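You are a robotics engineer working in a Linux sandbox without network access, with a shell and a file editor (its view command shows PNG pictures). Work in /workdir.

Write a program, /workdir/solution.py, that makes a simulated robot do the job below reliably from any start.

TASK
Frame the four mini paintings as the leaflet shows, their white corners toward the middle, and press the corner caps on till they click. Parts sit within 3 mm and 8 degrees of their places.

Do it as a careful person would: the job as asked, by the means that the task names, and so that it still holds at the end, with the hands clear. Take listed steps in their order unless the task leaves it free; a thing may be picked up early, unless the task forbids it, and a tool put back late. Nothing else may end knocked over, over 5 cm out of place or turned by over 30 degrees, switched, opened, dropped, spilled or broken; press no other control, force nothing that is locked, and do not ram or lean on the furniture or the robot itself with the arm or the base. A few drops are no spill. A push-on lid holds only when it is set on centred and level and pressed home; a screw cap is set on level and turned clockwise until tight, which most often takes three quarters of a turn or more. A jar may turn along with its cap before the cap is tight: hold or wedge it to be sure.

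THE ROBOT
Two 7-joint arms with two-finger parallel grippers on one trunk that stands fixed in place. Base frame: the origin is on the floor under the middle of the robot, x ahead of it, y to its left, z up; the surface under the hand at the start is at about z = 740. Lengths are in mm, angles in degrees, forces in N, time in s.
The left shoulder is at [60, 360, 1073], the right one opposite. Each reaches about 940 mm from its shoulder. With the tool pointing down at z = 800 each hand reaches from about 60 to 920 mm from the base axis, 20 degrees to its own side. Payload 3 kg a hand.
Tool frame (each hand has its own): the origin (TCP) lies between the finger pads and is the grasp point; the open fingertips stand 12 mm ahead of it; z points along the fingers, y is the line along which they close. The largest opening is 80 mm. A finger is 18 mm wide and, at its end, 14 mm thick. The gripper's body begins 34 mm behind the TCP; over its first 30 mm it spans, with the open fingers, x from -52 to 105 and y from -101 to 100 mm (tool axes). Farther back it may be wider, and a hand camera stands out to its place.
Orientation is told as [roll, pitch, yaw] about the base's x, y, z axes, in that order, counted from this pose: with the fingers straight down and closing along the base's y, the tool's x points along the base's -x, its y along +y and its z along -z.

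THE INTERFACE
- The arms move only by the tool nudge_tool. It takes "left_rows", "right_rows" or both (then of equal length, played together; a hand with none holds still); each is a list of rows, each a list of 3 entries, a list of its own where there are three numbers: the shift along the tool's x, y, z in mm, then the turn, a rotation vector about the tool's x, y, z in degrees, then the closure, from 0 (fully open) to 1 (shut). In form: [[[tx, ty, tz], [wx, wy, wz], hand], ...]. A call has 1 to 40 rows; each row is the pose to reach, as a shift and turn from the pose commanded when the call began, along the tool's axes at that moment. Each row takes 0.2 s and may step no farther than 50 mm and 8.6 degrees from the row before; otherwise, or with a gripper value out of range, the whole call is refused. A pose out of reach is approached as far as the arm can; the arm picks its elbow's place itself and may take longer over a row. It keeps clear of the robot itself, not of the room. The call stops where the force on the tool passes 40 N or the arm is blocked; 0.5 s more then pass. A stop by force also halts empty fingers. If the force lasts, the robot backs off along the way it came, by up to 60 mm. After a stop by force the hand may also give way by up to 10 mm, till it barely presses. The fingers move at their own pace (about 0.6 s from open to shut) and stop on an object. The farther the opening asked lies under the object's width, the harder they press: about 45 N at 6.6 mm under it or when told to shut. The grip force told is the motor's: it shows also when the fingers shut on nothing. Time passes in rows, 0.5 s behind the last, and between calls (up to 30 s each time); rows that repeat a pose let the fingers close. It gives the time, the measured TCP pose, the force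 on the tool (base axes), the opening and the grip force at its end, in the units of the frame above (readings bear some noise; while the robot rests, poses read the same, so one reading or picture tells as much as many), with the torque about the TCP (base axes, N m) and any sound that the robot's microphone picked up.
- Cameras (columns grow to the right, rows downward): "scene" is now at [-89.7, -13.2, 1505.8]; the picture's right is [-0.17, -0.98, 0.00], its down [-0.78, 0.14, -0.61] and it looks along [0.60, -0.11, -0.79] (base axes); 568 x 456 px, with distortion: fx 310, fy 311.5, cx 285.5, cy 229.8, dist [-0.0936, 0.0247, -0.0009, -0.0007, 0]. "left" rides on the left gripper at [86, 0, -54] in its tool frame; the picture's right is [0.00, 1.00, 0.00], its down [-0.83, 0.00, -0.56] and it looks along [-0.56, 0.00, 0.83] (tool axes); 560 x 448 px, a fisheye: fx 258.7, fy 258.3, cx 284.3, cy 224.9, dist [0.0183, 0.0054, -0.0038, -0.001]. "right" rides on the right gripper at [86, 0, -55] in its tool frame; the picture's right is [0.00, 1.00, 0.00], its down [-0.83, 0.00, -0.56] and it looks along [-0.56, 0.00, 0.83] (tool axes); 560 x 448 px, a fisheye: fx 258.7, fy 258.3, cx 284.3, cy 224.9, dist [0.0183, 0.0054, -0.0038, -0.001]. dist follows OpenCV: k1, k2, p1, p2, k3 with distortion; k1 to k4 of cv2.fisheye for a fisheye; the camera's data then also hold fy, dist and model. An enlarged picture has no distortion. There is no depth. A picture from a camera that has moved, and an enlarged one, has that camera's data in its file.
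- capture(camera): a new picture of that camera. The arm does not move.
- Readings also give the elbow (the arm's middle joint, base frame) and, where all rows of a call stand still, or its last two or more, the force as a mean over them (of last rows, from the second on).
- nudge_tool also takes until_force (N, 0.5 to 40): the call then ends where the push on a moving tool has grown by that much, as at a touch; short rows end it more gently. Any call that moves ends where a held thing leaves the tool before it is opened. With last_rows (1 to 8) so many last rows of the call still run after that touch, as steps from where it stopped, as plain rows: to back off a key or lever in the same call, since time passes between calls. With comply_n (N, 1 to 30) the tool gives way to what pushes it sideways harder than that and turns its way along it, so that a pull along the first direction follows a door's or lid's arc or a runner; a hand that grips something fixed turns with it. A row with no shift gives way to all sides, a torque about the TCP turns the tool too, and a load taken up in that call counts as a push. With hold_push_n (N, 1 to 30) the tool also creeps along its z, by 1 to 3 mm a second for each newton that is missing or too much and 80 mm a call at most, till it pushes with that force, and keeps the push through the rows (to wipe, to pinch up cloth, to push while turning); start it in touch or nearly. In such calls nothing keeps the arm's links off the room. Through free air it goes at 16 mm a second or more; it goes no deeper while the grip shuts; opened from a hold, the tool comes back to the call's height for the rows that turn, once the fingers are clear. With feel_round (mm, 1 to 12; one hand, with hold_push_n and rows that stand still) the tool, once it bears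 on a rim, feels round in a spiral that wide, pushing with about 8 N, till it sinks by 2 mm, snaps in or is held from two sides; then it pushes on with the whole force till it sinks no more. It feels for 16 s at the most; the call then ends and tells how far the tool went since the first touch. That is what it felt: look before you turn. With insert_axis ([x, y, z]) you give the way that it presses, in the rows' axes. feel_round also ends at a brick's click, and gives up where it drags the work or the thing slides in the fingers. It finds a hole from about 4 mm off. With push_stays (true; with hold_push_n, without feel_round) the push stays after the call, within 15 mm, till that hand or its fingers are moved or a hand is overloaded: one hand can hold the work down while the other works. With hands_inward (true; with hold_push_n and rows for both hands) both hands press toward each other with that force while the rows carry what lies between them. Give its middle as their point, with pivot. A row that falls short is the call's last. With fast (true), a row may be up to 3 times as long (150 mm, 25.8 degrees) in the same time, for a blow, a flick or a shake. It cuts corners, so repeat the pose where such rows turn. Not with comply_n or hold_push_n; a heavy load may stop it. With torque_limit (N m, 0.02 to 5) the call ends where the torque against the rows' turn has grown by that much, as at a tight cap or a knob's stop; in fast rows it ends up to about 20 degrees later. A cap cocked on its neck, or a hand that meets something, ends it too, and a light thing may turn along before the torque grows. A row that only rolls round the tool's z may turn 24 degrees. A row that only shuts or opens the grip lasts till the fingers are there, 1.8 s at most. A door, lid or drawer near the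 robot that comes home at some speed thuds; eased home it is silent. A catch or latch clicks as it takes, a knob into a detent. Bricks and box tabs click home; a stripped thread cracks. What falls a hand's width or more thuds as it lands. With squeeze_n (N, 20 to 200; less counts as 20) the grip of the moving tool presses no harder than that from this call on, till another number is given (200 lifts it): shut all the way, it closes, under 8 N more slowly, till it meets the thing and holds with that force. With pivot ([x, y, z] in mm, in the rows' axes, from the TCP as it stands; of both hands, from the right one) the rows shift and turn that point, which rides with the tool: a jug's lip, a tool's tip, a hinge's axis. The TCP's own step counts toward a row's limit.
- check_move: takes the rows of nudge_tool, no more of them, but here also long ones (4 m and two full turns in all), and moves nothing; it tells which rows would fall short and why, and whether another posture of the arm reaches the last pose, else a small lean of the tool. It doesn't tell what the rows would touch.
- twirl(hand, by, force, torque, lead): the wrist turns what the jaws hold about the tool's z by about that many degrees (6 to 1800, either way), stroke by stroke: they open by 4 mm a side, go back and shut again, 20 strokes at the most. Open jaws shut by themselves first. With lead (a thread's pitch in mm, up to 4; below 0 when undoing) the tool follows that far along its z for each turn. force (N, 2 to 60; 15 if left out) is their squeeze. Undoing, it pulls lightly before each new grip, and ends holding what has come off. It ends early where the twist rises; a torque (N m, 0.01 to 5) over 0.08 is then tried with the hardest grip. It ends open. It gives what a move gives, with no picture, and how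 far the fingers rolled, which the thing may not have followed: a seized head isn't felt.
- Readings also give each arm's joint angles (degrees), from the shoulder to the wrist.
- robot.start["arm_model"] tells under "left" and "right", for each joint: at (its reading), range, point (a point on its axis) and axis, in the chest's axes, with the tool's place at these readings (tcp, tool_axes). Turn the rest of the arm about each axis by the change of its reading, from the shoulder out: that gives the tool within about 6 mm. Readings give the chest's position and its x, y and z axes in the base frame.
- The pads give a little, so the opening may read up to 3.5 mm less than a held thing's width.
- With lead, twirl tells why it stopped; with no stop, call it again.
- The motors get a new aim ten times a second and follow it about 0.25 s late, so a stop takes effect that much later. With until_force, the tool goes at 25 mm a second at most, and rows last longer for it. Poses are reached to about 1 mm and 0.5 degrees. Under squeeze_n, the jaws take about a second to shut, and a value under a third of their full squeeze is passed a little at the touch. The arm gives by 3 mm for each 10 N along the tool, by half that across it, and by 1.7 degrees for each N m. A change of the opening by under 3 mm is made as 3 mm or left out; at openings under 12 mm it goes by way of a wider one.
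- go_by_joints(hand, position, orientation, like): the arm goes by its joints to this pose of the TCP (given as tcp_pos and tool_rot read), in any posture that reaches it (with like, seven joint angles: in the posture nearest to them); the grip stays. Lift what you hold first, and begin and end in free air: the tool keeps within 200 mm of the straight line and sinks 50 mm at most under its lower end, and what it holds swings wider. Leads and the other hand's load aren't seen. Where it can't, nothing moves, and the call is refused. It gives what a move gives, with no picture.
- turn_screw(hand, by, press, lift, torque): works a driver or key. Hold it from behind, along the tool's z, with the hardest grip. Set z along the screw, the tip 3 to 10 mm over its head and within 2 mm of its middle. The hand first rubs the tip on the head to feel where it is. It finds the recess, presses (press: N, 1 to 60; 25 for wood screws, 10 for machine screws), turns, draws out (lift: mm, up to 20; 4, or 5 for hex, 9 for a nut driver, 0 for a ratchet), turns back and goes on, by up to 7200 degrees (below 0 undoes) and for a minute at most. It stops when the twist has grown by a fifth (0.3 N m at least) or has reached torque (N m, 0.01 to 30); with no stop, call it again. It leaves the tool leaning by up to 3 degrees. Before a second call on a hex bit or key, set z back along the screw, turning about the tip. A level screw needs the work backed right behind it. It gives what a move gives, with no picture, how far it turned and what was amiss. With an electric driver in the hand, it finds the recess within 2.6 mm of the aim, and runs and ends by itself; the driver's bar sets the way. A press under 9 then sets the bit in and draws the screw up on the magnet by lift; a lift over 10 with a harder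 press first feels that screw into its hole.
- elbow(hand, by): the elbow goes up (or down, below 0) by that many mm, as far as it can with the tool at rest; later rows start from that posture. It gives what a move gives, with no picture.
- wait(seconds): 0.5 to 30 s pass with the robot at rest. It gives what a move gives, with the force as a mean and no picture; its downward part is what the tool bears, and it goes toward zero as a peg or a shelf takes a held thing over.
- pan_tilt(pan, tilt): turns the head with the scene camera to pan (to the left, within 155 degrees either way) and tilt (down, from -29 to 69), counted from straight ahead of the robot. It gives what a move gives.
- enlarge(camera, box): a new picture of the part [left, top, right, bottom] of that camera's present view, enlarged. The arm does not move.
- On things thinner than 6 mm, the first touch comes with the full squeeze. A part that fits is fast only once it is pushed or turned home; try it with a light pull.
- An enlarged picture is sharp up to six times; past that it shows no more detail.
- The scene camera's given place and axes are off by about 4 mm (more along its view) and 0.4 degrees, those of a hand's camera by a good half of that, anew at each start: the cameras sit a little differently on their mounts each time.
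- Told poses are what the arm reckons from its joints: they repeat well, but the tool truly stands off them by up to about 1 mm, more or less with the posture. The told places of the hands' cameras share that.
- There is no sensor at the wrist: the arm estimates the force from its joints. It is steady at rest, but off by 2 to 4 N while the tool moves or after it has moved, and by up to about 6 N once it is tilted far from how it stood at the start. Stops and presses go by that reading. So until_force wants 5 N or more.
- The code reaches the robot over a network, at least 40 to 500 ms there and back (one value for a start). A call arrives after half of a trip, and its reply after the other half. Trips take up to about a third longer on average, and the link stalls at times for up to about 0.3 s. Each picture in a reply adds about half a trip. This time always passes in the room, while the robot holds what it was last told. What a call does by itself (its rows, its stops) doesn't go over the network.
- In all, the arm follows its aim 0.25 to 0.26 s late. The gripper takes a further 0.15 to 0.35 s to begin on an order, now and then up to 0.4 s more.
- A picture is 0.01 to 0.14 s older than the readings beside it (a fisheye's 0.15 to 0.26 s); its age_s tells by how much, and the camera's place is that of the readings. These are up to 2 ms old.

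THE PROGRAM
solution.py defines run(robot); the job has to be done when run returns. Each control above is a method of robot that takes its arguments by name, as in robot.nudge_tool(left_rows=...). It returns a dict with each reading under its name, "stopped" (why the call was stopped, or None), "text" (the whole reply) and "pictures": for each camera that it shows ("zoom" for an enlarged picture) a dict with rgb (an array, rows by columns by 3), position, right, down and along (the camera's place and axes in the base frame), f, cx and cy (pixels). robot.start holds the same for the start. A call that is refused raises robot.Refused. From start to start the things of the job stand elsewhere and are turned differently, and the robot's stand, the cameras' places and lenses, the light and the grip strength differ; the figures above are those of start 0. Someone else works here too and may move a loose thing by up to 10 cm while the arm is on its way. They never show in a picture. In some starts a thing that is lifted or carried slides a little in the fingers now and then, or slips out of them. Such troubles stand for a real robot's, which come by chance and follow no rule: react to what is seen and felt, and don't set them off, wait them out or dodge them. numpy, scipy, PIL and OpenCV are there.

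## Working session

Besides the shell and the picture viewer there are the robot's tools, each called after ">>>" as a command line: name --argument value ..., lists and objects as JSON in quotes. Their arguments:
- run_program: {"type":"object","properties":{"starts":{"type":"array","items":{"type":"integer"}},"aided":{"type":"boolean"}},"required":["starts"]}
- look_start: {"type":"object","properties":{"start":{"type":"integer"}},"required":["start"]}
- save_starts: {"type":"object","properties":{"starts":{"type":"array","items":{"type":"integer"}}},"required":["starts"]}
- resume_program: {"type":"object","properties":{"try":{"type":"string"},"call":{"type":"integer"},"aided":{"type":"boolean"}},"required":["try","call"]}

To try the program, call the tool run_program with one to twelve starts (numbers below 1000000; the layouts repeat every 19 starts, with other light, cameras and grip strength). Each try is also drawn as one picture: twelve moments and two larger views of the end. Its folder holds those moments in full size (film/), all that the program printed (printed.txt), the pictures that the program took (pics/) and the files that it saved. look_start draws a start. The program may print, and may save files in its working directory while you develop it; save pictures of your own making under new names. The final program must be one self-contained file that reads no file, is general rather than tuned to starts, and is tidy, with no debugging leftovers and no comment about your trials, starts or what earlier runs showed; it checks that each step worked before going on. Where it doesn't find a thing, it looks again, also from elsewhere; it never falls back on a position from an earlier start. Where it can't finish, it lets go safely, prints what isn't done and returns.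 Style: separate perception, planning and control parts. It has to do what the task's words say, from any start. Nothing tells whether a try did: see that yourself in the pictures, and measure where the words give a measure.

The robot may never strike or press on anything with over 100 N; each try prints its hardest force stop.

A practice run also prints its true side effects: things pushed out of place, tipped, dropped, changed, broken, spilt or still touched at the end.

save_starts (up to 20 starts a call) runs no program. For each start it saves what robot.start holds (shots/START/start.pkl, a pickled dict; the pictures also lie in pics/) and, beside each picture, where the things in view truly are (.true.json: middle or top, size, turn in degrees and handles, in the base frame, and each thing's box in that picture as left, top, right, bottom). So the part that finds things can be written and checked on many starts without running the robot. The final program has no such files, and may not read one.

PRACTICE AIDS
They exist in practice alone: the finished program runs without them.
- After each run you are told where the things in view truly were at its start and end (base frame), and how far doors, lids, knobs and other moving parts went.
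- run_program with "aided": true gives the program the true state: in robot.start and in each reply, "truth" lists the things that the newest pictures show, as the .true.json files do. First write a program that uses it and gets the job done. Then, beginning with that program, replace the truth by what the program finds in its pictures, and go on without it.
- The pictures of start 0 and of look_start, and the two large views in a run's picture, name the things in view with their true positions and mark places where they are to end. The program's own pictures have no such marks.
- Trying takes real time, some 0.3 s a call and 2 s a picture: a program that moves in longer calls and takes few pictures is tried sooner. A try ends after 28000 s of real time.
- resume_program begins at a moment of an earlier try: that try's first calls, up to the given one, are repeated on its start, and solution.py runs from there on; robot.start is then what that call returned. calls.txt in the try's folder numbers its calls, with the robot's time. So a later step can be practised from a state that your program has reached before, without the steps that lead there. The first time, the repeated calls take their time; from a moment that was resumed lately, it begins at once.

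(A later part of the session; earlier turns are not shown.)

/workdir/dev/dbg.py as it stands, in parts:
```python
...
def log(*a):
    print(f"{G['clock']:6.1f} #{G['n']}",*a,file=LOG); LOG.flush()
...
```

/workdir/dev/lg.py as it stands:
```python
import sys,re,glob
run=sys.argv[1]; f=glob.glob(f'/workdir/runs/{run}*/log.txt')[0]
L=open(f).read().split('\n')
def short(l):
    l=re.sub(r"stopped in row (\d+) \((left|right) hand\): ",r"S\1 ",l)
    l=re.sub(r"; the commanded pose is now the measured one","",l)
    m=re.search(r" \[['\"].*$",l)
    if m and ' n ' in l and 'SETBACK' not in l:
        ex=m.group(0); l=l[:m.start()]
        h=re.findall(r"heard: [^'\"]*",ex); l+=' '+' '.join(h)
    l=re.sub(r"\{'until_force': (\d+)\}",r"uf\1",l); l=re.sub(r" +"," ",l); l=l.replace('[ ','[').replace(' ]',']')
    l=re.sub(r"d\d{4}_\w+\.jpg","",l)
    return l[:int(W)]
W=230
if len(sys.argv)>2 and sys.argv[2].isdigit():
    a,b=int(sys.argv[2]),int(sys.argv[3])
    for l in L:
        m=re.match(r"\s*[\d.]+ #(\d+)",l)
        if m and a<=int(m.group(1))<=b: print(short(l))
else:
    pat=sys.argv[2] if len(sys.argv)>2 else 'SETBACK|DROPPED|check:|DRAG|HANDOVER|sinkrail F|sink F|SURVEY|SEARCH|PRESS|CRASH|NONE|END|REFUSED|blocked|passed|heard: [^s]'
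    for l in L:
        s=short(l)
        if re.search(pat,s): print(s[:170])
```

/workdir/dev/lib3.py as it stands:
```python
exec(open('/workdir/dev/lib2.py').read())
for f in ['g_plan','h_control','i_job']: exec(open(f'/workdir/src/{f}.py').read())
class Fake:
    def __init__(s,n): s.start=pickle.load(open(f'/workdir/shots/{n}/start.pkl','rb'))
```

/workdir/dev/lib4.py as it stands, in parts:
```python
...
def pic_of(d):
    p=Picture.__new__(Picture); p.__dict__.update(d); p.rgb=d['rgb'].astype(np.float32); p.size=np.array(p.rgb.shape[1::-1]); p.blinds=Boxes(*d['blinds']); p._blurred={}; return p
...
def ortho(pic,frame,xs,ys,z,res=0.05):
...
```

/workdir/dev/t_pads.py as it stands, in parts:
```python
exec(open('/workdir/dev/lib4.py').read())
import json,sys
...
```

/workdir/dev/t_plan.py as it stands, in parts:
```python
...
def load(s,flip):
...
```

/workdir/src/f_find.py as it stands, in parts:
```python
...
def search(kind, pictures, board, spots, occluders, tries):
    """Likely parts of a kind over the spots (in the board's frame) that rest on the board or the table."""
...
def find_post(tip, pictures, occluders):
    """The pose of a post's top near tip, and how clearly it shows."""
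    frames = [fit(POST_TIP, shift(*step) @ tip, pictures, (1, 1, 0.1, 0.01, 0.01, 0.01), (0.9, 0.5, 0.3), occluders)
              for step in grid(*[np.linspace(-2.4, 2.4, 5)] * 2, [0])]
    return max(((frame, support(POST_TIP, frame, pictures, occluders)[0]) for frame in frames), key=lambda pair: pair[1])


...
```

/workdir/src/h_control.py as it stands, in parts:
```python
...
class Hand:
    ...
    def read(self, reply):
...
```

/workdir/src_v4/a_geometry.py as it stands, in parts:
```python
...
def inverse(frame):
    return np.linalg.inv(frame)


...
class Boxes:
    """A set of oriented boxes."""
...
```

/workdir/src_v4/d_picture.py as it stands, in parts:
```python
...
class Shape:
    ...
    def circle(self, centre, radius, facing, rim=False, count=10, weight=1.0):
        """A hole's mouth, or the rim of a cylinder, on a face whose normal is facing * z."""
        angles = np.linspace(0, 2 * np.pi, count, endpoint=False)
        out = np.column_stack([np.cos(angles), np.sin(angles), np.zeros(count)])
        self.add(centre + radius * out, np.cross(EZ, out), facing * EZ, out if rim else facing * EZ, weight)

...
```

```bash
cd /workdir && grep -h -o "stopped in row[^\"']*" runs/020_start43/log.txt | sed 's/row [0-9]*/row N/' | sort | uniq -c | sort -rn | head -8; for s in 47 49 50; do python3 dev/lg.py 020_start$s "sinkrail|SETBACK|uf11" | cut -c1-150; done; python3 dev/lg.py 020_start43 385 700 | grep -E "uf11|sinkrail|next|grip|first|SETDOWN" | sed 's/q \[[^]]*\]//' | cut -c1-150
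```

```text
    200 stopped in row N (left hand): the force on the tool changed by as much as was asked; the commanded pose now lies on the row
    200 stopped in row N (left hand): TOUCH [
      4 stopped in row N (right hand): the force on the tool changed by as much as was asked; the commanded pose now lies on the row
      4 stopped in row N (right hand): TOUCH [
      4 stopped in row N (left hand): it sank and bears again, or is held from two sides; the commanded pose is now the measured one
      4 stopped in row N (left hand): it sank and bears again, or is held from two sides [
      2 stopped in row N (right hand): it sank and bears again, or is held from two sides; the commanded pose is now the measured one
      2 stopped in row N (right hand): it sank and bears again, or is held from two sides [
 98.9 #65 SETBACK the part is not where it was ['assemble', 'advance', 'fetch', 'inspect']
 388.9 #302 l n 8 to [362.3 85.5 784.1] err [2.6 -0.5 4.5] 0.5 F [3.9, -3.2, 1.0] gap 17.3 q [27 17 13 148 -28 24 -23] uf11 S8 TOUCH 
 388.9 #302 sinkrail True [-0.4 -0.9 0.5]
 424.6 #333 l n 8 to [537.7 86.7 784.3] err [-1.8 -0.5 4.9] 0.2 F [-3.2, -0.5, 1.9] gap 17.3 q [20 31 11 122 -24 36 -40] uf11 S8 TOUCH 
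 424.6 #333 sinkrail True [1.6 -0.3 0.9]
 458.8 #365 l n 8 to [449.7 -37.3 785.] err [0.4 2.5 3.9] 0.2 F [-0.2, 9.7, 8.5] gap 17.3 q [19 33 24 123 -27 29 -116] uf11 
 458.8 #365 sinkrail True [-0. -1.5 -0.1]
 493.8 #395 r n 8 to [451.5 177.6 783.9] err [0.3 -2.1 3.8] 0.3 F [-4.2, -9.6, 8.8] gap 17.3 q [54 43 0 99 0 38 54] uf11 
 493.8 #395 sinkrail True [0.7 1.7 -0.2]
 397.3 #266 l n 8 to [412.6 87.6 783.5] err [2.2 0.2 4.6] 0.3 F [4.3, -0.7, -1.2] gap 17.7 q [26 19 10 146 -12 15 -44] uf11 S8 TOUCH 
 397.3 #266 sinkrail True [-1.1 0.5 0.6]
 441.1 #297 l n 8 to [587.2 87.6 783.3] err [-1.6 0.4 4.5] 0.1 F [-3.4, -0.1, 0.9] gap 17.7 q [17 34 10 117 -10 29 -56] uf11 S8 TOUCH 
 441.1 #297 sinkrail True [2.1 0.5 0.5]
 484.5 #328 r n 8 to [501.2 -37.7 784.2] err [0.6 2.3 4.5] 0.4 F [-1.6, 2.5, 7.7] gap 17.7 q [32 29 4 126 -4 25 38] uf11 
 484.5 #328 sinkrail True [0.4 -1. 0.5]
 528.1 #358 r n 8 to [500.5 177.4 784.] err [1.1 -1.8 4.2] 0.5 F [-1.2, -3.0, 0.1] gap 17.7 q [30 51 24 89 -26 46 -115] uf11 S8 TOUCH 
 528.1 #358 sinkrail True [1.4 1.8 0.2]
 127.1 #72 SETBACK the part is not where it was ['assemble', 'advance', 'fetch', 'inspect']
 442.9 #262 r n 8 to [361.3 -48.4 782.] err [2.7 0.7 5.1] 0.6 F [2.5, 1.8, 0.9] gap 17.5 q [20 20 20 147 -28 15 -24] uf11 S8 TOUCH 
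 442.9 #262 sinkrail True [-0.4 0.8 1.1]
 487.9 #290 r n 8 to [536.8 -49.2 783.3] err [-1.6 0.9 4.5] 0.4 F [-4.2, 1.9, 1.2] gap 17.5 q [42 31 -8 122 9 27 -63] uf11 S8 TOUCH 
 487.9 #290 sinkrail True [1.9 0.4 0.5]
 533.3 #321 r n 8 to [449.9 -138.2 783.1] err [0.6 2.6 12.3] 0.5 F [-1.5, 4.3, 2.1] gap 17.2 q [53 19 -19 145 22 18 14] uf11 S6 TOUCH 
 536.9 #323 r n 7 to [453. -139.2 783.1] err [-1.9 3.7 14.7] 0.4 F [-2.0, 2.4, 0.7] gap 17.2 q [53 19 -19 145 21 18 15] uf11 S4 TOUCH 
 540.8 #325 r n 8 to [448.6 -139.1 783.1] err [1.4 3.7 12.1] 0.1 F [-0.7, 2.7, 0.9] gap 17.2 q [53 19 -19 145 21 18 14] uf11 S5 TOUCH 
 540.8 #325 sinkrail False [-0.3 -0.3 8.1]
 555.5 #336 r n 8 to [449.9 -139.2 782.] err [0.9 3.7 12.1] 0.5 F [1.6, 3.8, 1.5] gap 17.2 q [52 19 -18 146 20 14 16] uf11 S7 TOUCH 
 559.3 #338 r n 7 to [453.3 -139.1 782.] err [-2.4 3.3 12.] 0.1 F [0.7, 1.6, 0.3] gap 17.2 q [52 19 -17 146 20 14 16] uf11 S4 TOUCH 
 563.1 #340 r n 7 to [448.4 -139.4 782.] err [1.5 3.7 12.1] 0.4 F [-1.2, 1.7, 1.6] gap 17.2 q [51 19 -17 147 20 13 16] uf11 S4 TOUCH 
 563.1 #340 sinkrail False [0.3 -0.3 8.1]
 577.8 #351 r n 8 to [449.9 -139.2 782.1] err [0.6 3.6 5.3] 0.3 F [-1.9, 2.4, 2.1] gap 17.2 q [51 21 -16 148 16 6 20] uf11 S8 TOUCH 
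 577.8 #351 sinkrail True [0.7 -0.1 1.3]
 622.8 #382 r n 8 to [451.7 76.9 783.8] err [1.2 -1.8 3.4] 0.7 F [-1.6, -1.3, 2.8] gap 17.2 q [62 37 -16 111 25 43 29] uf11 S8 TOUCH 
 622.8 #382 sinkrail True [1.5 1.8 -0.6]
 628.0 #385 l n 8 to [600.6 -38.6 783.8] err [0.4 2.7 16.4] 0.4 F [-2.1, 3.6, 2.4] gap 17.4  uf11 S3 TOUCH 
 631.5 #387 l n 8 to [603.5 -39.5 783.8] err [-2.5 3.8 17.2] 0.8 F [-1.0, 3.1, 0.9] gap 17.4  uf11 S4 TOUCH 
 635.0 #389 l n 9 to [598.5 -39.3 783.8] err [2.6 3.6 17.3] 0.2 F [-0.6, 2.0, 0.7] gap 17.4  uf11 S4 TOUCH 
 635.0 #389 sinkrail False [0.8 -0.3 13.3]
 636.8 #390 next l c0.6 p-1 r1 w18/18 g[0.2 -0.1 9.8] fit [0. -104. 21.] y-0 t0
 638.5 #394 grip 0.80 slid [0. -0. -0.1] [-0. 0.3 0.2] | true short rail d[-0.4 -0.1 -0.4] y0.0 t0
 648.4 #400 l n 8 to [600.1 -38.6 783.6] err [0.9 2.8 16.4] 0.3 F [0.7, 4.0, 1.6] gap 17.4  uf11 S4 TOUCH 
 652.1 #402 l n 8 to [603.5 -39.4 783.6] err [-2.6 3.5 16.9] 0.5 F [0.8, 1.3, 1.8] gap 17.4  uf11 S4 TOUCH 
 655.5 #404 l n 8 to [598.4 -39.5 783.6] err [2.6 3.6 17.1] 0.2 F [-0.2, 2.1, 0.7] gap 17.4  uf11 S3 TOUCH 
 655.5 #404 sinkrail False [0.7 -0.6 13.1]
 657.4 #405 next l c0.6 p-1 r1 w18/18 g[0.2 -0.1 9.7] fit [-0. -104. 21.] y-0 t0
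 659.4 #409 grip 0.81 slid [0.1 -0. -0.1] [-0. 0.4 0.1] | true short rail d[-0.2 -0.4 -0.2] y0.0 t0
 669.4 #415 l n 8 to [600.3 -38.8 783.2] err [0.8 2.8 17.1] 0.5 F [-0.7, 4.9, 2.5] gap 17.4  uf11 S4 TOUCH 
 673.0 #417 l n 9 to [603.6 -39.6 783.2] err [-2.5 3.6 17.3] 0.5 F [0.0, 3.7, 1.9] gap 17.4  uf11 S4 TOUCH 
 676.5 #419 l n 9 to [598.6 -39.6 783.2] err [2.4 3.5 17.1] 0.2 F [2.1, 3.0, 1.8] gap 17.4  uf11 S3 TOUCH 
 676.5 #419 sinkrail False [0.6 -0.6 13.1]
 678.5 #420 next l c5.1 p-1 r1 w18/18 g[0.2 -0.1 9.6] down [-62. -256. 13.4] y-0 t1
 678.5 #420 SETDOWN
 687.9 #425 first l c1.0 p-0 r0 w18/38 g[0. 0. 10.] fit [-0. -104. 21.] y-0 t0
 689.8 #429 first l c1.0 p-0 r0 w18/38 g[0. 0. 10.] fit [-0. -104. 21.] y-0 t0
 692.8 #432 first l c1.0 p0 r0 w18/38 g[0. 0. 10.] fit [-0. -104. 21.] y-0 t0
 703.7 #438 next l c0.8 p0 r0 w18/18 g[-0.4 0. 9.9] fit [-0. -104. 21.] y-0 t0
 706.9 #442 grip 0.81 slid [-0.5 -0.1 0.1] [-0.1 -0.2 -0.1] | true short rail d[-0.9 1. 0.3] y0.0 t1
 719.4 #450 l n 8 to [600.5 -38.6 783.7] err [0.4 2.6 15.5] 0.2 F [-1.2, 4.9, 2.6] gap 17.4  uf11 S3 TOUCH 
 723.0 #452 l n 8 to [603.4 -39.6 783.7] err [-2.5 3.4 15.8] 0.6 F [-0.3, 0.4, 0.2] gap 17.4  uf11 S4 TOUCH 
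 726.5 #454 l n 8 to [598.4 -39.8 783.7] err [2.3 3.6 15.6] 0.0 F [1.7, 0.9, -0.1] gap 17.4  uf11 S4 TOUCH 
 726.5 #454 sinkrail False [0.5 -1.1 11.6]
 728.4 #455 next l c0.6 p-0 r1 w18/18 g[-0. -0.1 10.] fit [0. -104. 21.] y-0 t0
 730.0 #459 grip 0.79 slid [0.1 -0. -0.3] [-0. 1.3 0.2] | true short rail d[-0.7 -0.5 0.2] y0.0 t1
 740.1 #465 l n 8 to [600.5 -39.1 784.1] err [0.2 3. 15.6] 0.3 F [-0.9, 5.9, 1.8] gap 17.4  uf11 S5 TOUCH 
 743.6 #467 l n 8 to [603.2 -39.7 784.1] err [-2.2 3.5 16.3] 0.6 F [-1.8, 3.9, 0.4] gap 17.4  uf11 S4 TOUCH 
 747.2 #469 l n 8 to [598.5 -39.8 784.1] err [2.2 3.5 15.9] 0.2 F [0.5, 1.3, 0.8] gap 17.4  uf11 S4 TOUCH 
 747.2 #469 sinkrail False [0.4 -0.4 11.9]
 749.1 #470 next l c0.6 p-1 r1 w18/18 g[0.1 -0.1 9.6] fit [-0. -104. 21.] y-0 t0
 750.8 #474 grip 0.82 slid [0.1 -0. -0.] [-0. 0.6 0.1] | true short rail d[-0.4 0. 0.8] y0.0 t1
 761.1 #480 l n 8 to [600.7 -38.7 783.6] err [0.3 2.6 15.9] 0.4 F [-2.6, 4.5, 1.8] gap 17.4  uf11 S5 TOUCH 
 764.6 #482 l n 8 to [603.5 -39.7 783.6] err [-2.6 3.4 16.5] 0.7 F [-1.6, 4.2, 1.5] gap 17.4  uf11 S4 TOUCH 
 768.4 #484 l n 8 to [598.4 -39.9 783.6] err [2.3 3.7 16.1] 0.5 F [0.4, 2.5, 0.5] gap 17.4  uf11 S4 TOUCH 
 768.4 #484 sinkrail False [0.5 -0.8 12.1]
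 770.3 #485 next l c9.3 p-2 r1 w18/18 g[0.1 -0.1 9.6] down [-62. -256. 14.7] y-0 t2
 770.3 #485 SETDOWN
 779.9 #490 first l c1.0 p-0 r0 w18/38 g[0. 0. 10.] fit [0. -104. 21.] y-0 t0
 781.8 #494 first l c1.0 p0 r0 w18/38 g[0. 0. 10.] fit [0. -104. 21.] y-0 t0
 784.8 #497 first l c1.0 p0 r0 w18/38 g[0. 0. 10.] fit [0. -104. 21.] y-0 t0
 795.6 #503 next l c0.8 p-0 r0 w18/18 g[0.4 0. 9.9] fit [0. -104. 21.] y-0 t0
 798.7 #507 grip 0.80 slid [0.2 -0. 0.1] [-0. -0.1 -0.] | true short rail d[-0.4 0.1 0.1] y0.0 t0
 811.3 #515 l n 8 to [600.4 -39.8 784.6] err [0.6 3.6 16.2] 0.1 F [0.1, 1.5, 2.4] gap 17.4  uf11 S4 TOUCH 
 814.9 #517 l n 8 to [603.5 -39.8 784.6] err [-2.3 3.6 16.1] 0.6 F [-0.3, 1.8, 1.2] gap 17.4  uf11 S4 TOUCH 
 818.5 #519 l n 8 to [598.7 -39.8 784.6] err [2.5 3.5 15.3] 0.1 F [1.5, 2.1, 0.1] gap 17.4  uf11 S4 TOUCH 
 818.5 #519 sinkrail False [0.8 -0.7 11.3]
 820.4 #520 next l c0.6 p-0 r1 w18/18 g[0.2 -0. 10.] fit [-0. -104. 21.] y-0 t0
 822.2 #524 grip 0.80 slid [0.1 -0. -0.2] [-0. 0.8 0.2] | true short rail d[-1.2 -0.3 0.2] y0.0 t1
 832.1 #530 l n 8 to [600.7 -39.6 784.1] err [0.5 3.1 16.] 0.6 F [-2.6, 7.2, 3.6] gap 17.4  uf11 S4 TOUCH 
 835.7 #532 l n 8 to [603.7 -40.1 784.1] err [-2.3 3.8 16.4] 0.6 F [-3.6, 3.6, 5.0] gap 17.4  uf11 S4 TOUCH 
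 839.4 #534 l n 8 to [598.9 -39.9 784.1] err [2.2 3.7 15.5] 0.3 F [-0.6, 3.7, 2.1] gap 17.4  uf11 S4 TOUCH 
 839.4 #534 sinkrail False [0.6 -0.1 11.5]
 841.3 #535 next l c0.6 p-1 r1 w18/18 g[0.3 -0.1 9.8] fit [0. -104. 21.] y-0 t0
 843.0 #539 grip 0.80 slid [0. -0. -0.1] [-0. 0.6 0.1] | true short rail d[-0.6 0.3 0.6] y0.0 t0
 853.4 #545 l n 8 to [600.7 -39. 784.2] err [0.5 2.5 15.2] 0.6 F [-2.5, 3.8, 3.3] gap 17.4  uf11 S5 TOUCH 
 856.9 #547 l n 8 to [603.7 -40.1 784.2] err [-2.2 3.5 15.9] 0.6 F [-3.5, 4.2, 4.1] gap 17.4  uf11 S4 TOUCH 
 860.6 #549 l n 8 to [599. -40.2 784.2] err [2. 3.8 15.5] 0.4 F [-0.5, 3.5, 3.7] gap 17.4  uf11 S4 TOUCH 
 860.6 #549 sinkrail False [0.4 -0.6 11.5]
 862.4 #550 next l c12.5 p-1 r1 w18/18 g[0.4 -0.1 9.7] down [-62. -256. 14.1] y-0 t1
 862.4 #550 SETDOWN
 871.9 #555 first l c1.0 p-0 r0 w18/38 g[0. 0. 10.] fit [0. -104. 21.] y-0 t0
 873.7 #559 first l c1.0 p0 r0 w18/38 g[0. 0. 10.] fit [0. -104. 21.] y-0 t0
 876.7 #562 first l c1.0 p0 r0 w18/38 g[0. 0. 10.] fit [0. -104. 21.] y-0 t0
 885.1 #566 next l c0.8 p-0 r0 w18/18 g[0.1 0. 9.9] fit [0. -104. 21.] y-0 t0
 888.2 #570 grip 0.79 slid [0.1 -0.1 -0.2] [-0.1 0.3 -0.] | true short rail d[-0.4 -0.1 0.1] y0.0 t0
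 901.4 #578 l n 8 to [600.7 -39. 784.] err [-0.1 2.5 11.6] 0.4 F [-3.6, 3.6, 3.0] gap 17.4  uf11 S6 TOUCH 
 904.9 #580 l n 6 to [603.1 -40.1 784.] err [-2.4 3.5 12.5] 0.7 F [-0.9, 2.1, 2.3] gap 17.4  uf11 S4 TOUCH 
 908.6 #582 l n 7 to [598.2 -40.2 784.] err [2.5 3.7 12.2] 0.2 F [-0.1, 1.7, 1.1] gap 17.4  uf11 S5 TOUCH 
 908.6 #582 sinkrail False [0.1 -0.5 8.2]
 910.6 #583 next l c0.6 p-1 r0 w18/18 g[0.1 -0.1 9.7] fit [0. -104. 21.] y-0 t0
 912.3 #587 grip 0.80 slid [0. -0. -0.8] [0. 2.6 0.2] | true short rail d[-0.7 0.2 0.3] y0.0 t3
 925.4 #595 l n 8 to [601.2 -39.9 783.3] err [0.2 3.5 15.5] 0.2 F [-2.6, 5.0, 1.6] gap 17.4  uf11 S5 TOUCH 
 928.9 #597 l n 8 to [603.9 -40. 783.3] err [-2.4 3.2 16.2] 0.5 F [-1.2, 1.0, 3.4] gap 17.4  uf11 S4 TOUCH 
 932.3 #599 l n 8 to [599. -40.4 783.3] err [2.5 3.9 16.] 0.3 F [-0.6, 2.9, 0.8] gap 17.4  uf11 S3 TOUCH 
 932.3 #599 sinkrail False [0.7 -0.2 12.]
 934.1 #600 next l c0.7 p-3 r1 w18/18 g[0.5 -0.1 9.] fit [0. -104. 21.] y-0 t0
 936.0 #604 grip 0.83 slid [0.2 -0. 0.] [-0. 0.7 0.1] | true short rail d[-0.9 0.1 0.5] y0.0 t1
 948.5 #612 l n 8 to [600.9 -39.9 782.6] err [0.4 3.4 17.] 0.5 F [-0.2, 0.9, 1.3] gap 17.4  uf11 S4 TOUCH 
 952.1 #614 l n 8 to [603.8 -40.1 782.6] err [-2.3 3.4 17.] 0.4 F [0.3, 1.5, 0.9] gap 17.4  uf11 S4 TOUCH 
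 956.1 #616 l n 8 to [599. -40.3 782.6] err [2.4 3.6 14.] 0.4 F [-0.7, 2.4, 2.1] gap 17.4  uf11 S6 TOUCH 
 956.1 #616 sinkrail False [0.7 -0.6 10.]
 958.1 #617 next l c16.1 p-3 r1 w18/18 g[0.3 -0.1 9.] down [-62. -256. 14.3] y-0 t1
 958.1 #617 SETDOWN
 967.8 #622 first l c1.0 p0 r0 w18/38 g[0. 0. 10.] fit [-0. -104. 21.] y-0 t0
 970.0 #626 first l c1.0 p0 r0 w18/38 g[0. 0. 10.] fit [-0. -104. 21.] y-0 t0
 973.0 #629 first l c1.0 p0 r0 w18/38 g[0. 0. 10.] fit [-0. -104. 21.] y-0 t0
 981.7 #633 next l c0.8 p-0 r0 w18/18 g[0.1 0. 10.] fit [-0. -104. 21.] y-0 t0
 984.9 #637 grip 0.79 slid [-0. -0.1 -0.3] [-0.1 0.4 -0.] | true short rail d[-0.2 -0. -0.5] y0.0 t0
 998.6 #645 l n 8 to [600.7 -39.9 784.1] err [0.7 3.4 4.1] 0.3 F [-0.1, -0.6, 1.4] gap 17.4  uf11 S8 TOUCH 
 998.6 #645 sinkrail True [0.8 -0.3 0.1]
1006.2 #651 first r c6.7 p0 r0 w24/31 g[-39.3 7. 0.] hand [19.9 0.6 270.] y140 t45
1021.0 #657 first r c5.4 p-0 r0 w24/31 g[-39.3 7. 0.] hand [21.3 0.8 270.] y140 t45
1024.5 #660 first r c5.4 p-0 r0 w24/31 g[-39.3 7. 0.] hand [21.3 0.8 270.] y140 t45
1035.9 #666 next r c4.5 p0 r0 w24/24 g[-39.2 7.5 0.] hand [21.3 0.8 270.] y140 t45
1064.3 #679 next l c1.1 p-3 r45 w18/18 g[13.1 0. 10.] fit [0. 104. 21.] y180 t0
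1068.2 #683 grip 0.70 slid [-0.8 0. 0.6] [0. -0. 0.1] | true short rail d[0.7 -0.8 1.2] y0.0 t1
1082.7 #691 l n 8 to [587.7 175.1 785.3] err [0.6 -2.2 5.] 0.7 F [-0.2, -1.5, 10.1] gap 17.4  uf11 
1082.7 #691 sinkrail True [0.9 1. 1.]
1090.8 #697 first l c1.3 p0 r0 w15/35 g[-0. 0. 7.7] fit [-84. -104. 39.8] y180 t0
```

```bash
cd /workdir && ls runs/020_start43 | grep -E "^d0(3[5-9]|4[0-2]|6[2-9])" | tr '\n' ' '; python3 - <<'E'
import cv2,numpy as np,glob
fs=[f for n in (378,393,634) for f in glob.glob(f'/workdir/runs/020_start43/d{n:04d}_*.jpg')]
print(fs)
ims=[cv2.resize(cv2.imread(f),(500,500)) for f in sorted(fs)]
while len(ims)%3: ims.append(ims[0]*0)
cv2.imwrite('/workdir/v/a.png',np.vstack([np.hstack(ims[i:i+3]) for i in range(0,len(ims),3)]))
E
```

```text
d0360_seat.jpg d0364_ex.jpg d0367_ex.jpg d0378_post.jpg d0378_sight.jpg d0395_post.jpg d0395_sight.jpg d0410_post.jpg d0410_sight.jpg d0429_ex.jpg d0626_ex.jpg d0629_ex.jpg d0638_post.jpg d0638_sight.jpg d0651_seat.jpg d0657_ex.jpg d0660_ex.jpg d0684_post.jpg d0684_sight.jpg d0697_seat.jpg ['/workdir/runs/020_start43/d0378_post.jpg', '/workdir/runs/020_start43/d0378_sight.jpg']
```

View /workdir/v/a.png

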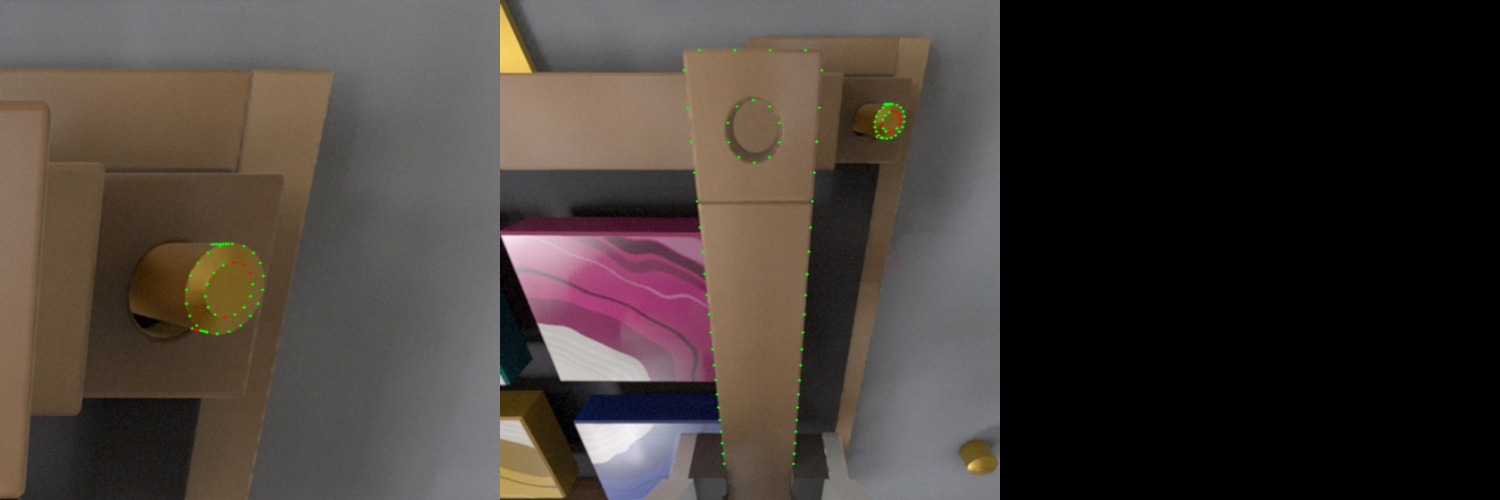

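```bash
cd /workdir && for a in "43 277 282" "50 262 267" "50 290 295" "47 302 307" "47 333 338" "49 266 271" "49 297 302"; do set -- $a; echo "== $1"; python3 dev/lg.py 020_start$1 $2 $3 | grep " n " | sed 's/q \[[^]]*\]//' | cut -c1-130; done; grep -n "def finger_boxes" -A14 src/c_robot.py
```

```text
== 43
 453.9 #277 l n 8 to [512.8 85.1 784.9] err [1.5 -0.2 4.2] 0.3 F [2.3, 1.1, 8.8] gap 17.4  uf11 
 455.8 #278 l n 5 to [510.7 84.9 789.6] err [3.5 -0. -0.1] 0.6 F [10.3, -0.7, -0.7] gap 17.4  
 457.9 #279 l n 1 to [510.7 84.9 789.6] err [3.5 0.1 -0.2] 0.5 F [-0.5, -1.6, 1.7] gap 21.4  
 459.1 #280 l n 2 to [514.2 84.9 789.5] err [0.1 0. -0.1] 0.2 F [1.3, -1.0, 1.5] gap 21.4  
 461.3 #281 l n 6 to [514.2 84.9 849.5] err [-0.1 0.4 -0.1] 0.2 F [0.8, 0.6, 1.1] gap 21.4  
== 50
 442.9 #262 r n 8 to [361.3 -48.4 782.] err [2.7 0.7 5.1] 0.6 F [2.5, 1.8, 0.9] gap 17.5  uf11 S8 TOUCH 
 444.8 #263 r n 5 to [360.4 -47.7 787.6] err [3.5 -0.1 0.5] 0.4 F [14.6, 2.3, -2.5] gap 17.5  
 447.1 #264 r n 1 to [360.4 -47.7 787.6] err [3.7 -0. 0.4] 0.4 F [-1.7, 1.4, 2.2] gap 21.4  
 448.6 #265 r n 2 to [363.9 -47.8 788.1] err [-1.7 -0.6 0.3] 0.6 F [1.6, 2.3, 1.6] gap 21.6  
 450.7 #266 r n 6 to [363.9 -47.8 848.1] err [-1.7 -0.9 0.] 0.6 F [0.1, 0.9, -1.2] gap 21.4  
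== 50
 487.9 #290 r n 8 to [536.8 -49.2 783.3] err [-1.6 0.9 4.5] 0.4 F [-4.2, 1.9, 1.2] gap 17.5  uf11 S8 TOUCH 
 489.8 #291 r n 5 to [538.8 -48.3 788.3] err [-3.4 0.1 -0.5] 0.5 F [-14.0, 2.1, 4.3] gap 17.5  
 491.8 #292 r n 1 to [538.8 -48.3 788.3] err [-3.6 0.1 -0.5] 0.5 F [-0.8, 2.4, 0.2] gap 21.4  
 493.0 #293 r n 2 to [535.4 -48.2 787.8] err [1.5 -1. 0.2] 0.1 F [-0.5, 2.6, 0.7] gap 21.4  
 495.2 #294 r n 6 to [535.4 -48.2 847.8] err [1.5 -1.3 -0.2] 0.3 F [0.4, 0.7, 0.6] gap 21.4  
== 47
 388.9 #302 l n 8 to [362.3 85.5 784.1] err [2.6 -0.5 4.5] 0.5 F [3.9, -3.2, 1.0] gap 17.3  uf11 S8 TOUCH 
 390.5 #303 l n 5 to [361.3 85. 789.1] err [3.4 0. -0.4] 0.4 F [17.9, -3.9, -2.3] gap 17.6  
 392.5 #304 l n 1 to [361.3 85. 789.1] err [3.6 0. -0.5] 0.5 F [0.8, -3.4, 1.2] gap 21.2  
 393.5 #305 l n 2 to [364.7 85. 788.7] err [-1.7 0.2 0.] 0.1 F [3.4, -4.4, 0.9] gap 22.0  
 395.3 #306 l n 6 to [364.7 85. 848.7] err [-2.7 0.1 -0.5] 0.0 F [0.8, -2.3, 1.1] gap 21.2  
== 47
 424.6 #333 l n 8 to [537.7 86.7 784.3] err [-1.8 -0.5 4.9] 0.2 F [-3.2, -0.5, 1.9] gap 17.3  uf11 S8 TOUCH 
 426.2 #334 l n 5 to [539.5 86.2 789.7] err [-3.3 -0. -0.5] 0.4 F [-14.5, -0.3, 5.1] gap 17.6  
 427.8 #335 l n 1 to [539.5 86.2 789.7] err [-3.4 -0. -0.4] 0.5 F [0.0, -1.2, 1.3] gap 21.2  
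 428.8 #336 l n 2 to [536.2 86.2 789.2] err [1.4 0.9 0.2] 0.0 F [-1.5, -1.4, 1.4] gap 21.6  
 430.6 #337 l n 6 to [536.2 86.2 849.2] err [1.2 0.2 -0.1] 0.0 F [-0.6, -1.4, -1.5] gap 21.2  
== 49
 397.3 #266 l n 8 to [412.6 87.6 783.5] err [2.2 0.2 4.6] 0.3 F [4.3, -0.7, -1.2] gap 17.7  uf11 S8 TOUCH 
 399.1 #267 l n 5 to [411.2 87.8 788.6] err [3.3 -0. -0.2] 0.4 F [14.7, -1.8, -4.0] gap 17.7  
 401.1 #268 l n 1 to [411.2 87.8 788.6] err [3.6 -0.1 -0.2] 0.4 F [1.1, -0.6, -0.6] gap 21.5  
 402.3 #269 l n 2 to [414.5 87.8 788.4] err [-1.3 -0.3 0.6] 0.1 F [3.4, -0.4, -0.3] gap 22.0  
 404.3 #270 l n 6 to [414.5 87.8 848.4] err [-1.8 0.1 0.4] 0.2 F [-0.4, -2.2, -0.8] gap 21.5  
== 49
 441.1 #297 l n 8 to [587.2 87.6 783.3] err [-1.6 0.4 4.5] 0.1 F [-3.4, -0.1, 0.9] gap 17.7  uf11 S8 TOUCH 
 442.9 #298 l n 5 to [589.2 88. 788.3] err [-3.4 -0.1 -0.5] 0.4 F [-14.1, 2.7, 4.9] gap 17.7  
 445.2 #299 l n 1 to [589.2 88. 788.3] err [-3.6 -0. -0.5] 0.4 F [0.5, -0.1, -0.8] gap 21.5  
 446.4 #300 l n 2 to [585.8 87.9 787.8] err [1.4 -0.4 0.] 0.1 F [0.2, 0.9, 0.2] gap 21.8  
 448.5 #301 l n 6 to [585.8 87.9 847.8] err [0.9 -0.4 -0.4] 0.1 F [-0.1, -1.2, -0.9] gap 21.5  
71:def finger_boxes(gap, widest=None):
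72-    """The fingers, in the tool's frame, over all openings from gap to widest."""
73-    inner, outer = gap / 2, (gap if widest is None else widest) / 2
74-    steps = ((0.0, 13.5, -6.0, 12.0), (3.0, 20.0, -14.0, -6.0), (7.0, 27.0, -34.0, -14.0))
75-    return Boxes.spanning(*[(-9, 9, *sorted((side * (inner + near), side * (outer + far))), back, front)
76-                            for near, far, back, front in steps for side in (-1, 1)])
77-
78-
79-PALM = Boxes.spanning((-22, 22, -102, 102, -100, -34))
80-HAND = PALM + Boxes.spanning((-53, -22, -17, 17, -110, -58), (60, 106, -22, 22, -110, -42),
81-                             (-58, 58, -58, 58, -300, -112))
82-
83-
84-def arm_base_boxes(shoulder):
85-    return Boxes.spanning((-150, 85, -95, 95, -340, -110), (-130, 130, -130, 130, -110, 80)).moved(pose(None, shoulder))
```

```bash
cd /workdir && cat > /tmp/t6.py <<'E'
exec(open('/workdir/dev/lib4.py').read())
ims=[]
for run in sys.argv[1:]:
  for f in sorted(glob.glob(f'/workdir/runs/{run}*/p*_post.pkl')):
    n=int(f.split('/p')[-1][:4])
    g=[x for x in glob.glob(f'/workdir/runs/{run}*/p{n-1:04d}_grip.pkl')]
    if not g: continue
    name,tool,grip,pics,board,_=pickle.load(open(g[0],'rb'))
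    if name!='short rail': continue
    tip,pics,occ=pickle.load(open(f,'rb')); p=pic_of(pics[0])
    post,sc=find_post(tip,[p],Boxes(*occ))
    b=(inverse(board)@tip)[:3,3]
    im=ortho(p,post,(-13,13),(-13,13),-20,res=0.1)
    cv2.circle(im,(130,130),30,(0,255,0),1)
    cv2.putText(im,f'{run[-2:]} #{n} {b[0]:.0f},{b[1]:.0f}',(40,50),0,0.5,(0,255,0),1); ims.append(im[:260,:260])
ims=[cv2.resize(i,(300,300)) for i in ims]
while len(ims)%6: ims.append(ims[0]*0)
cv2.imwrite('/workdir/v/a.png',np.vstack([np.hstack(ims[i:i+6]) for i in range(0,len(ims),6)]))
E
OMP_NUM_THREADS=1 python3 /tmp/t6.py 020_start43 020_start50 020_start47 020_start49
```

```text
(no output)
```

View /workdir/v/a.png

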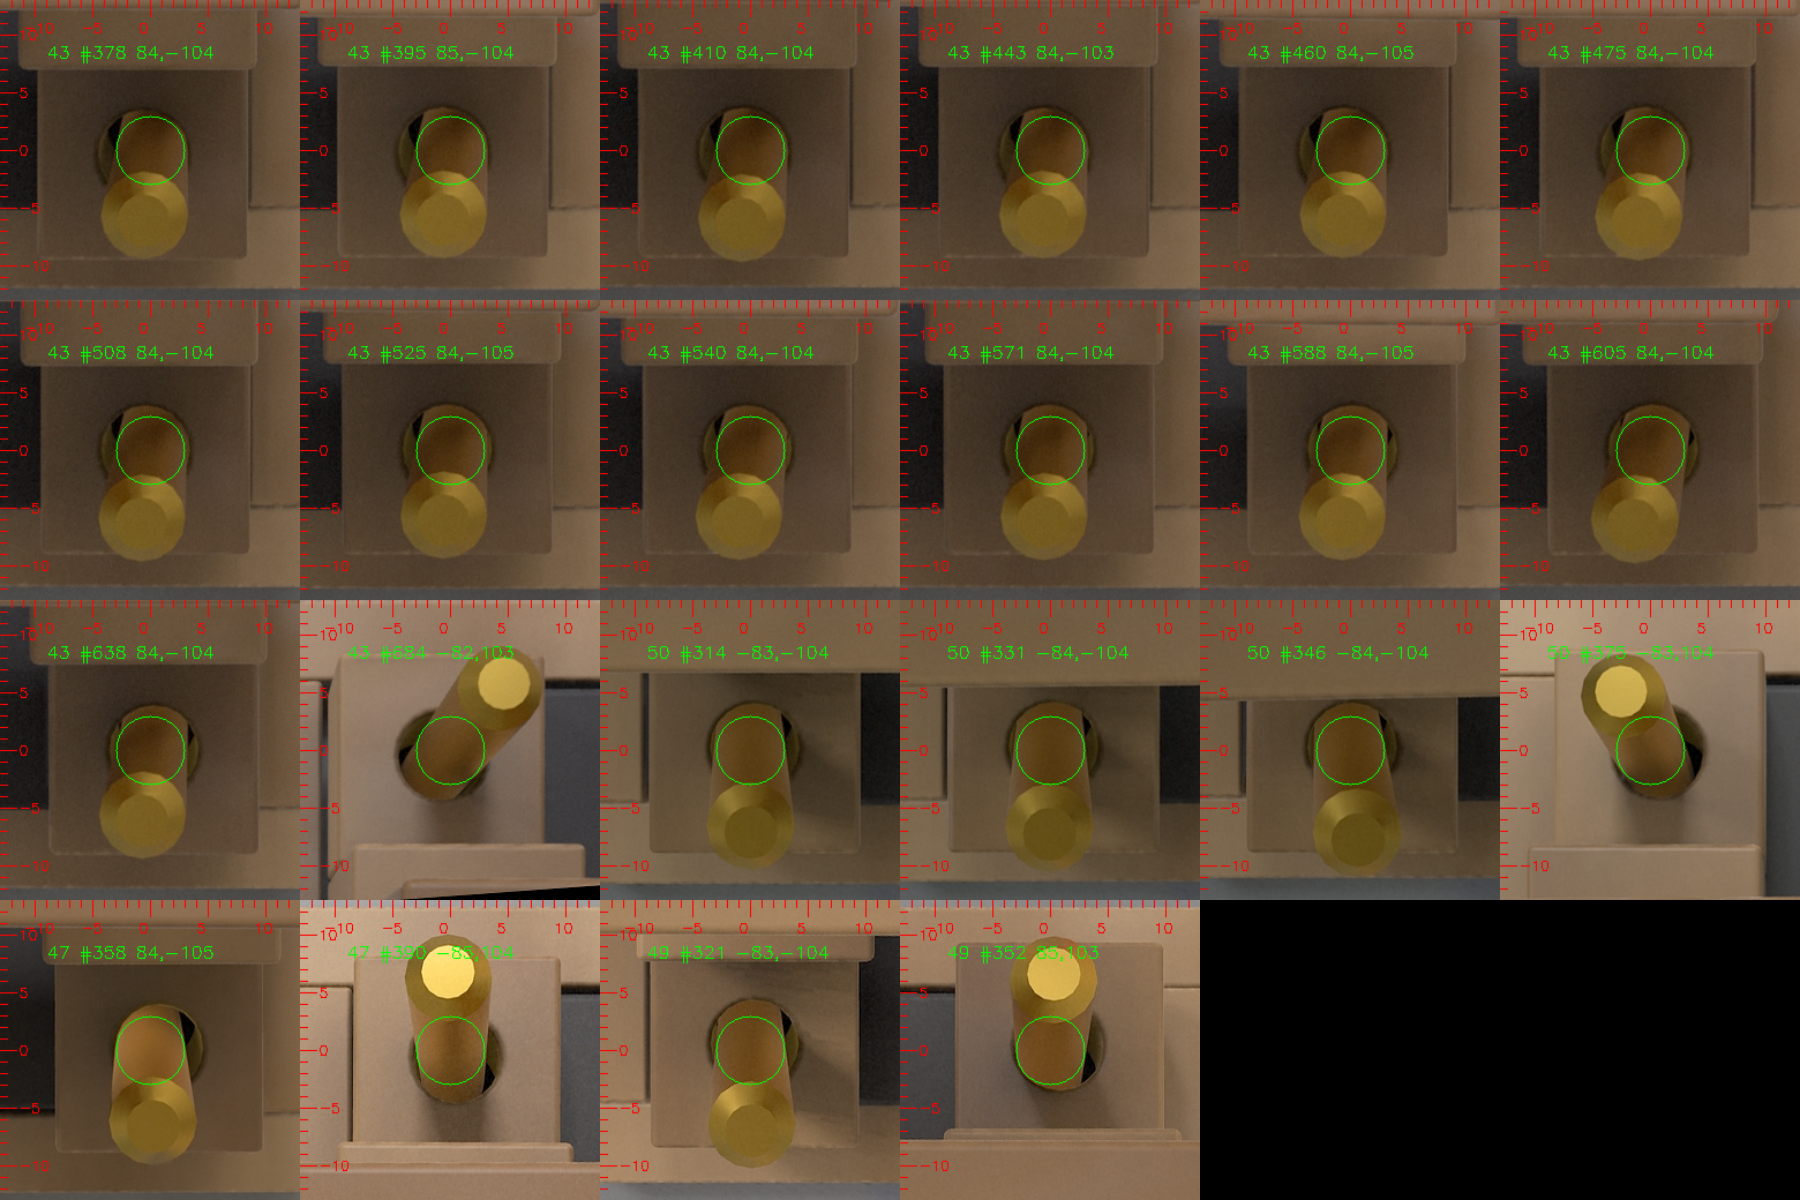

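```bash
cd /workdir; python3 - <<'E'
import glob,re,numpy as np
for f in sorted(glob.glob('runs/0[012]*/log.txt')):
    L=open(f).read().split('\n')
    if not any('PLACED' in l for l in L): continue
    if f[5:16]=='020_start43': L=L[:next(i for i,l in enumerate(L) if '#800' in l)]
    print(f[5:16],'snaps',sum('snap' in l for l in L),'caps',sum('PLACED cap' in l for l in L),'steps',sum(('FETCH' in l) or (' next ' in l) or 'SURVEY' in l for l in L),end=' | ')
    for i,l in enumerate(L):
        m=re.search(r'#(\d+)\s+post ([\d.]+) (\[.*?\])',l)
        if m and float(m.group(2))<0.58:
            s=next((x for x in L[i:i+14] if ' sink ' in x),'')
            print(m.group(1),m.group(2),m.group(3),'->',s[s.find('sink')+5:],end=' ; ')
    print()
E
sed -n 1,192p src/a_geometry.py | grep -n "^def \|^class \|    def " ; awk 'length>130 {print FILENAME": "FNR": "length}' src/*.py
```

```text
008_start17 snaps 4 caps 4 steps 38 | 
009_start10 snaps 4 caps 4 steps 40 | 
009_start14 snaps 4 caps 4 steps 56 | 
009_start3/ snaps 4 caps 4 steps 50 | 
009_start8/ snaps 0 caps 0 steps 39 | 
012_start8/ snaps 0 caps 0 steps 4 | 
013_start3/ snaps 0 caps 0 steps 2 | 
014_start46 snaps 4 caps 4 steps 53 | 
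014_start51 snaps 4 caps 4 steps 40 | 
014_start52 snaps 0 caps 0 steps 60 | 
014_start53 snaps 4 caps 4 steps 38 | 
015_start38 snaps 4 caps 4 steps 56 | 
015_start39 snaps 4 caps 4 steps 40 | 
015_start40 snaps 4 caps 4 steps 46 | 
015_start42 snaps 3 caps 4 steps 66 | 649 0.43 [-0.2  2.1 -0. ] -> True [ 0.8  0.7 -0.2] ; 
016_start43 snaps 4 caps 4 steps 55 | 
016_start44 snaps 4 caps 4 steps 43 | 473 0.47 [2.9 1.1 0. ] -> True [-2.  -1.2  4.5] ; 
016_start45 snaps 4 caps 4 steps 41 | 
020_start43 snaps 3 caps 2 steps 58 | 712 0.49 [ 2.6 -0.   0. ] -> True [ 1.  -0.3  2.4] ; 770 0.45 [ 2.2 -0.4 -0. ] -> True [ 2.8 -0.6  2.4] ; 
020_start47 snaps 4 caps 4 steps 40 | 
020_start49 snaps 4 caps 4 steps 35 | 
020_start50 snaps 4 caps 4 steps 38 | 
16:def pose(rotation=None, position=(0, 0, 0)):
24:def poses(rotations, positions):
32:def grid(*values):
37:def shift(x=0.0, y=0.0, z=0.0):
41:def rot(vector):
46:def rotvec(matrix):
50:def turn(axis, angle):
54:def inverse(frame):
58:def apply(frame, points):
62:def apply_each(frames, points):
67:def unit(vectors):
72:def angle_between(a, b):
76:def apart(a, b):
81:def swing(a, b):
89:def axes(z, y):
96:def mixed(start, end, share):
102:def dense(path, pace):
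112:def raised(frame, height):
116:def tilt(frame):
120:def heading(frame):
124:class Boxes:
129:    def __init__(self, frames=(), halves=()):
134:    def spanning(cls, *spans):
139:    def __len__(self):
142:    def __add__(self, other):
145:    def moved(self, frame):
148:    def grown(self, margin):
151:    def corners(self):
155:    def touching(self, other):
168:    def fit_at(self, frames, other):
178:    def free_share(self, starts, ends):
190:    def hide(self, eye, points):
src/i_job.py: 303: 133
```

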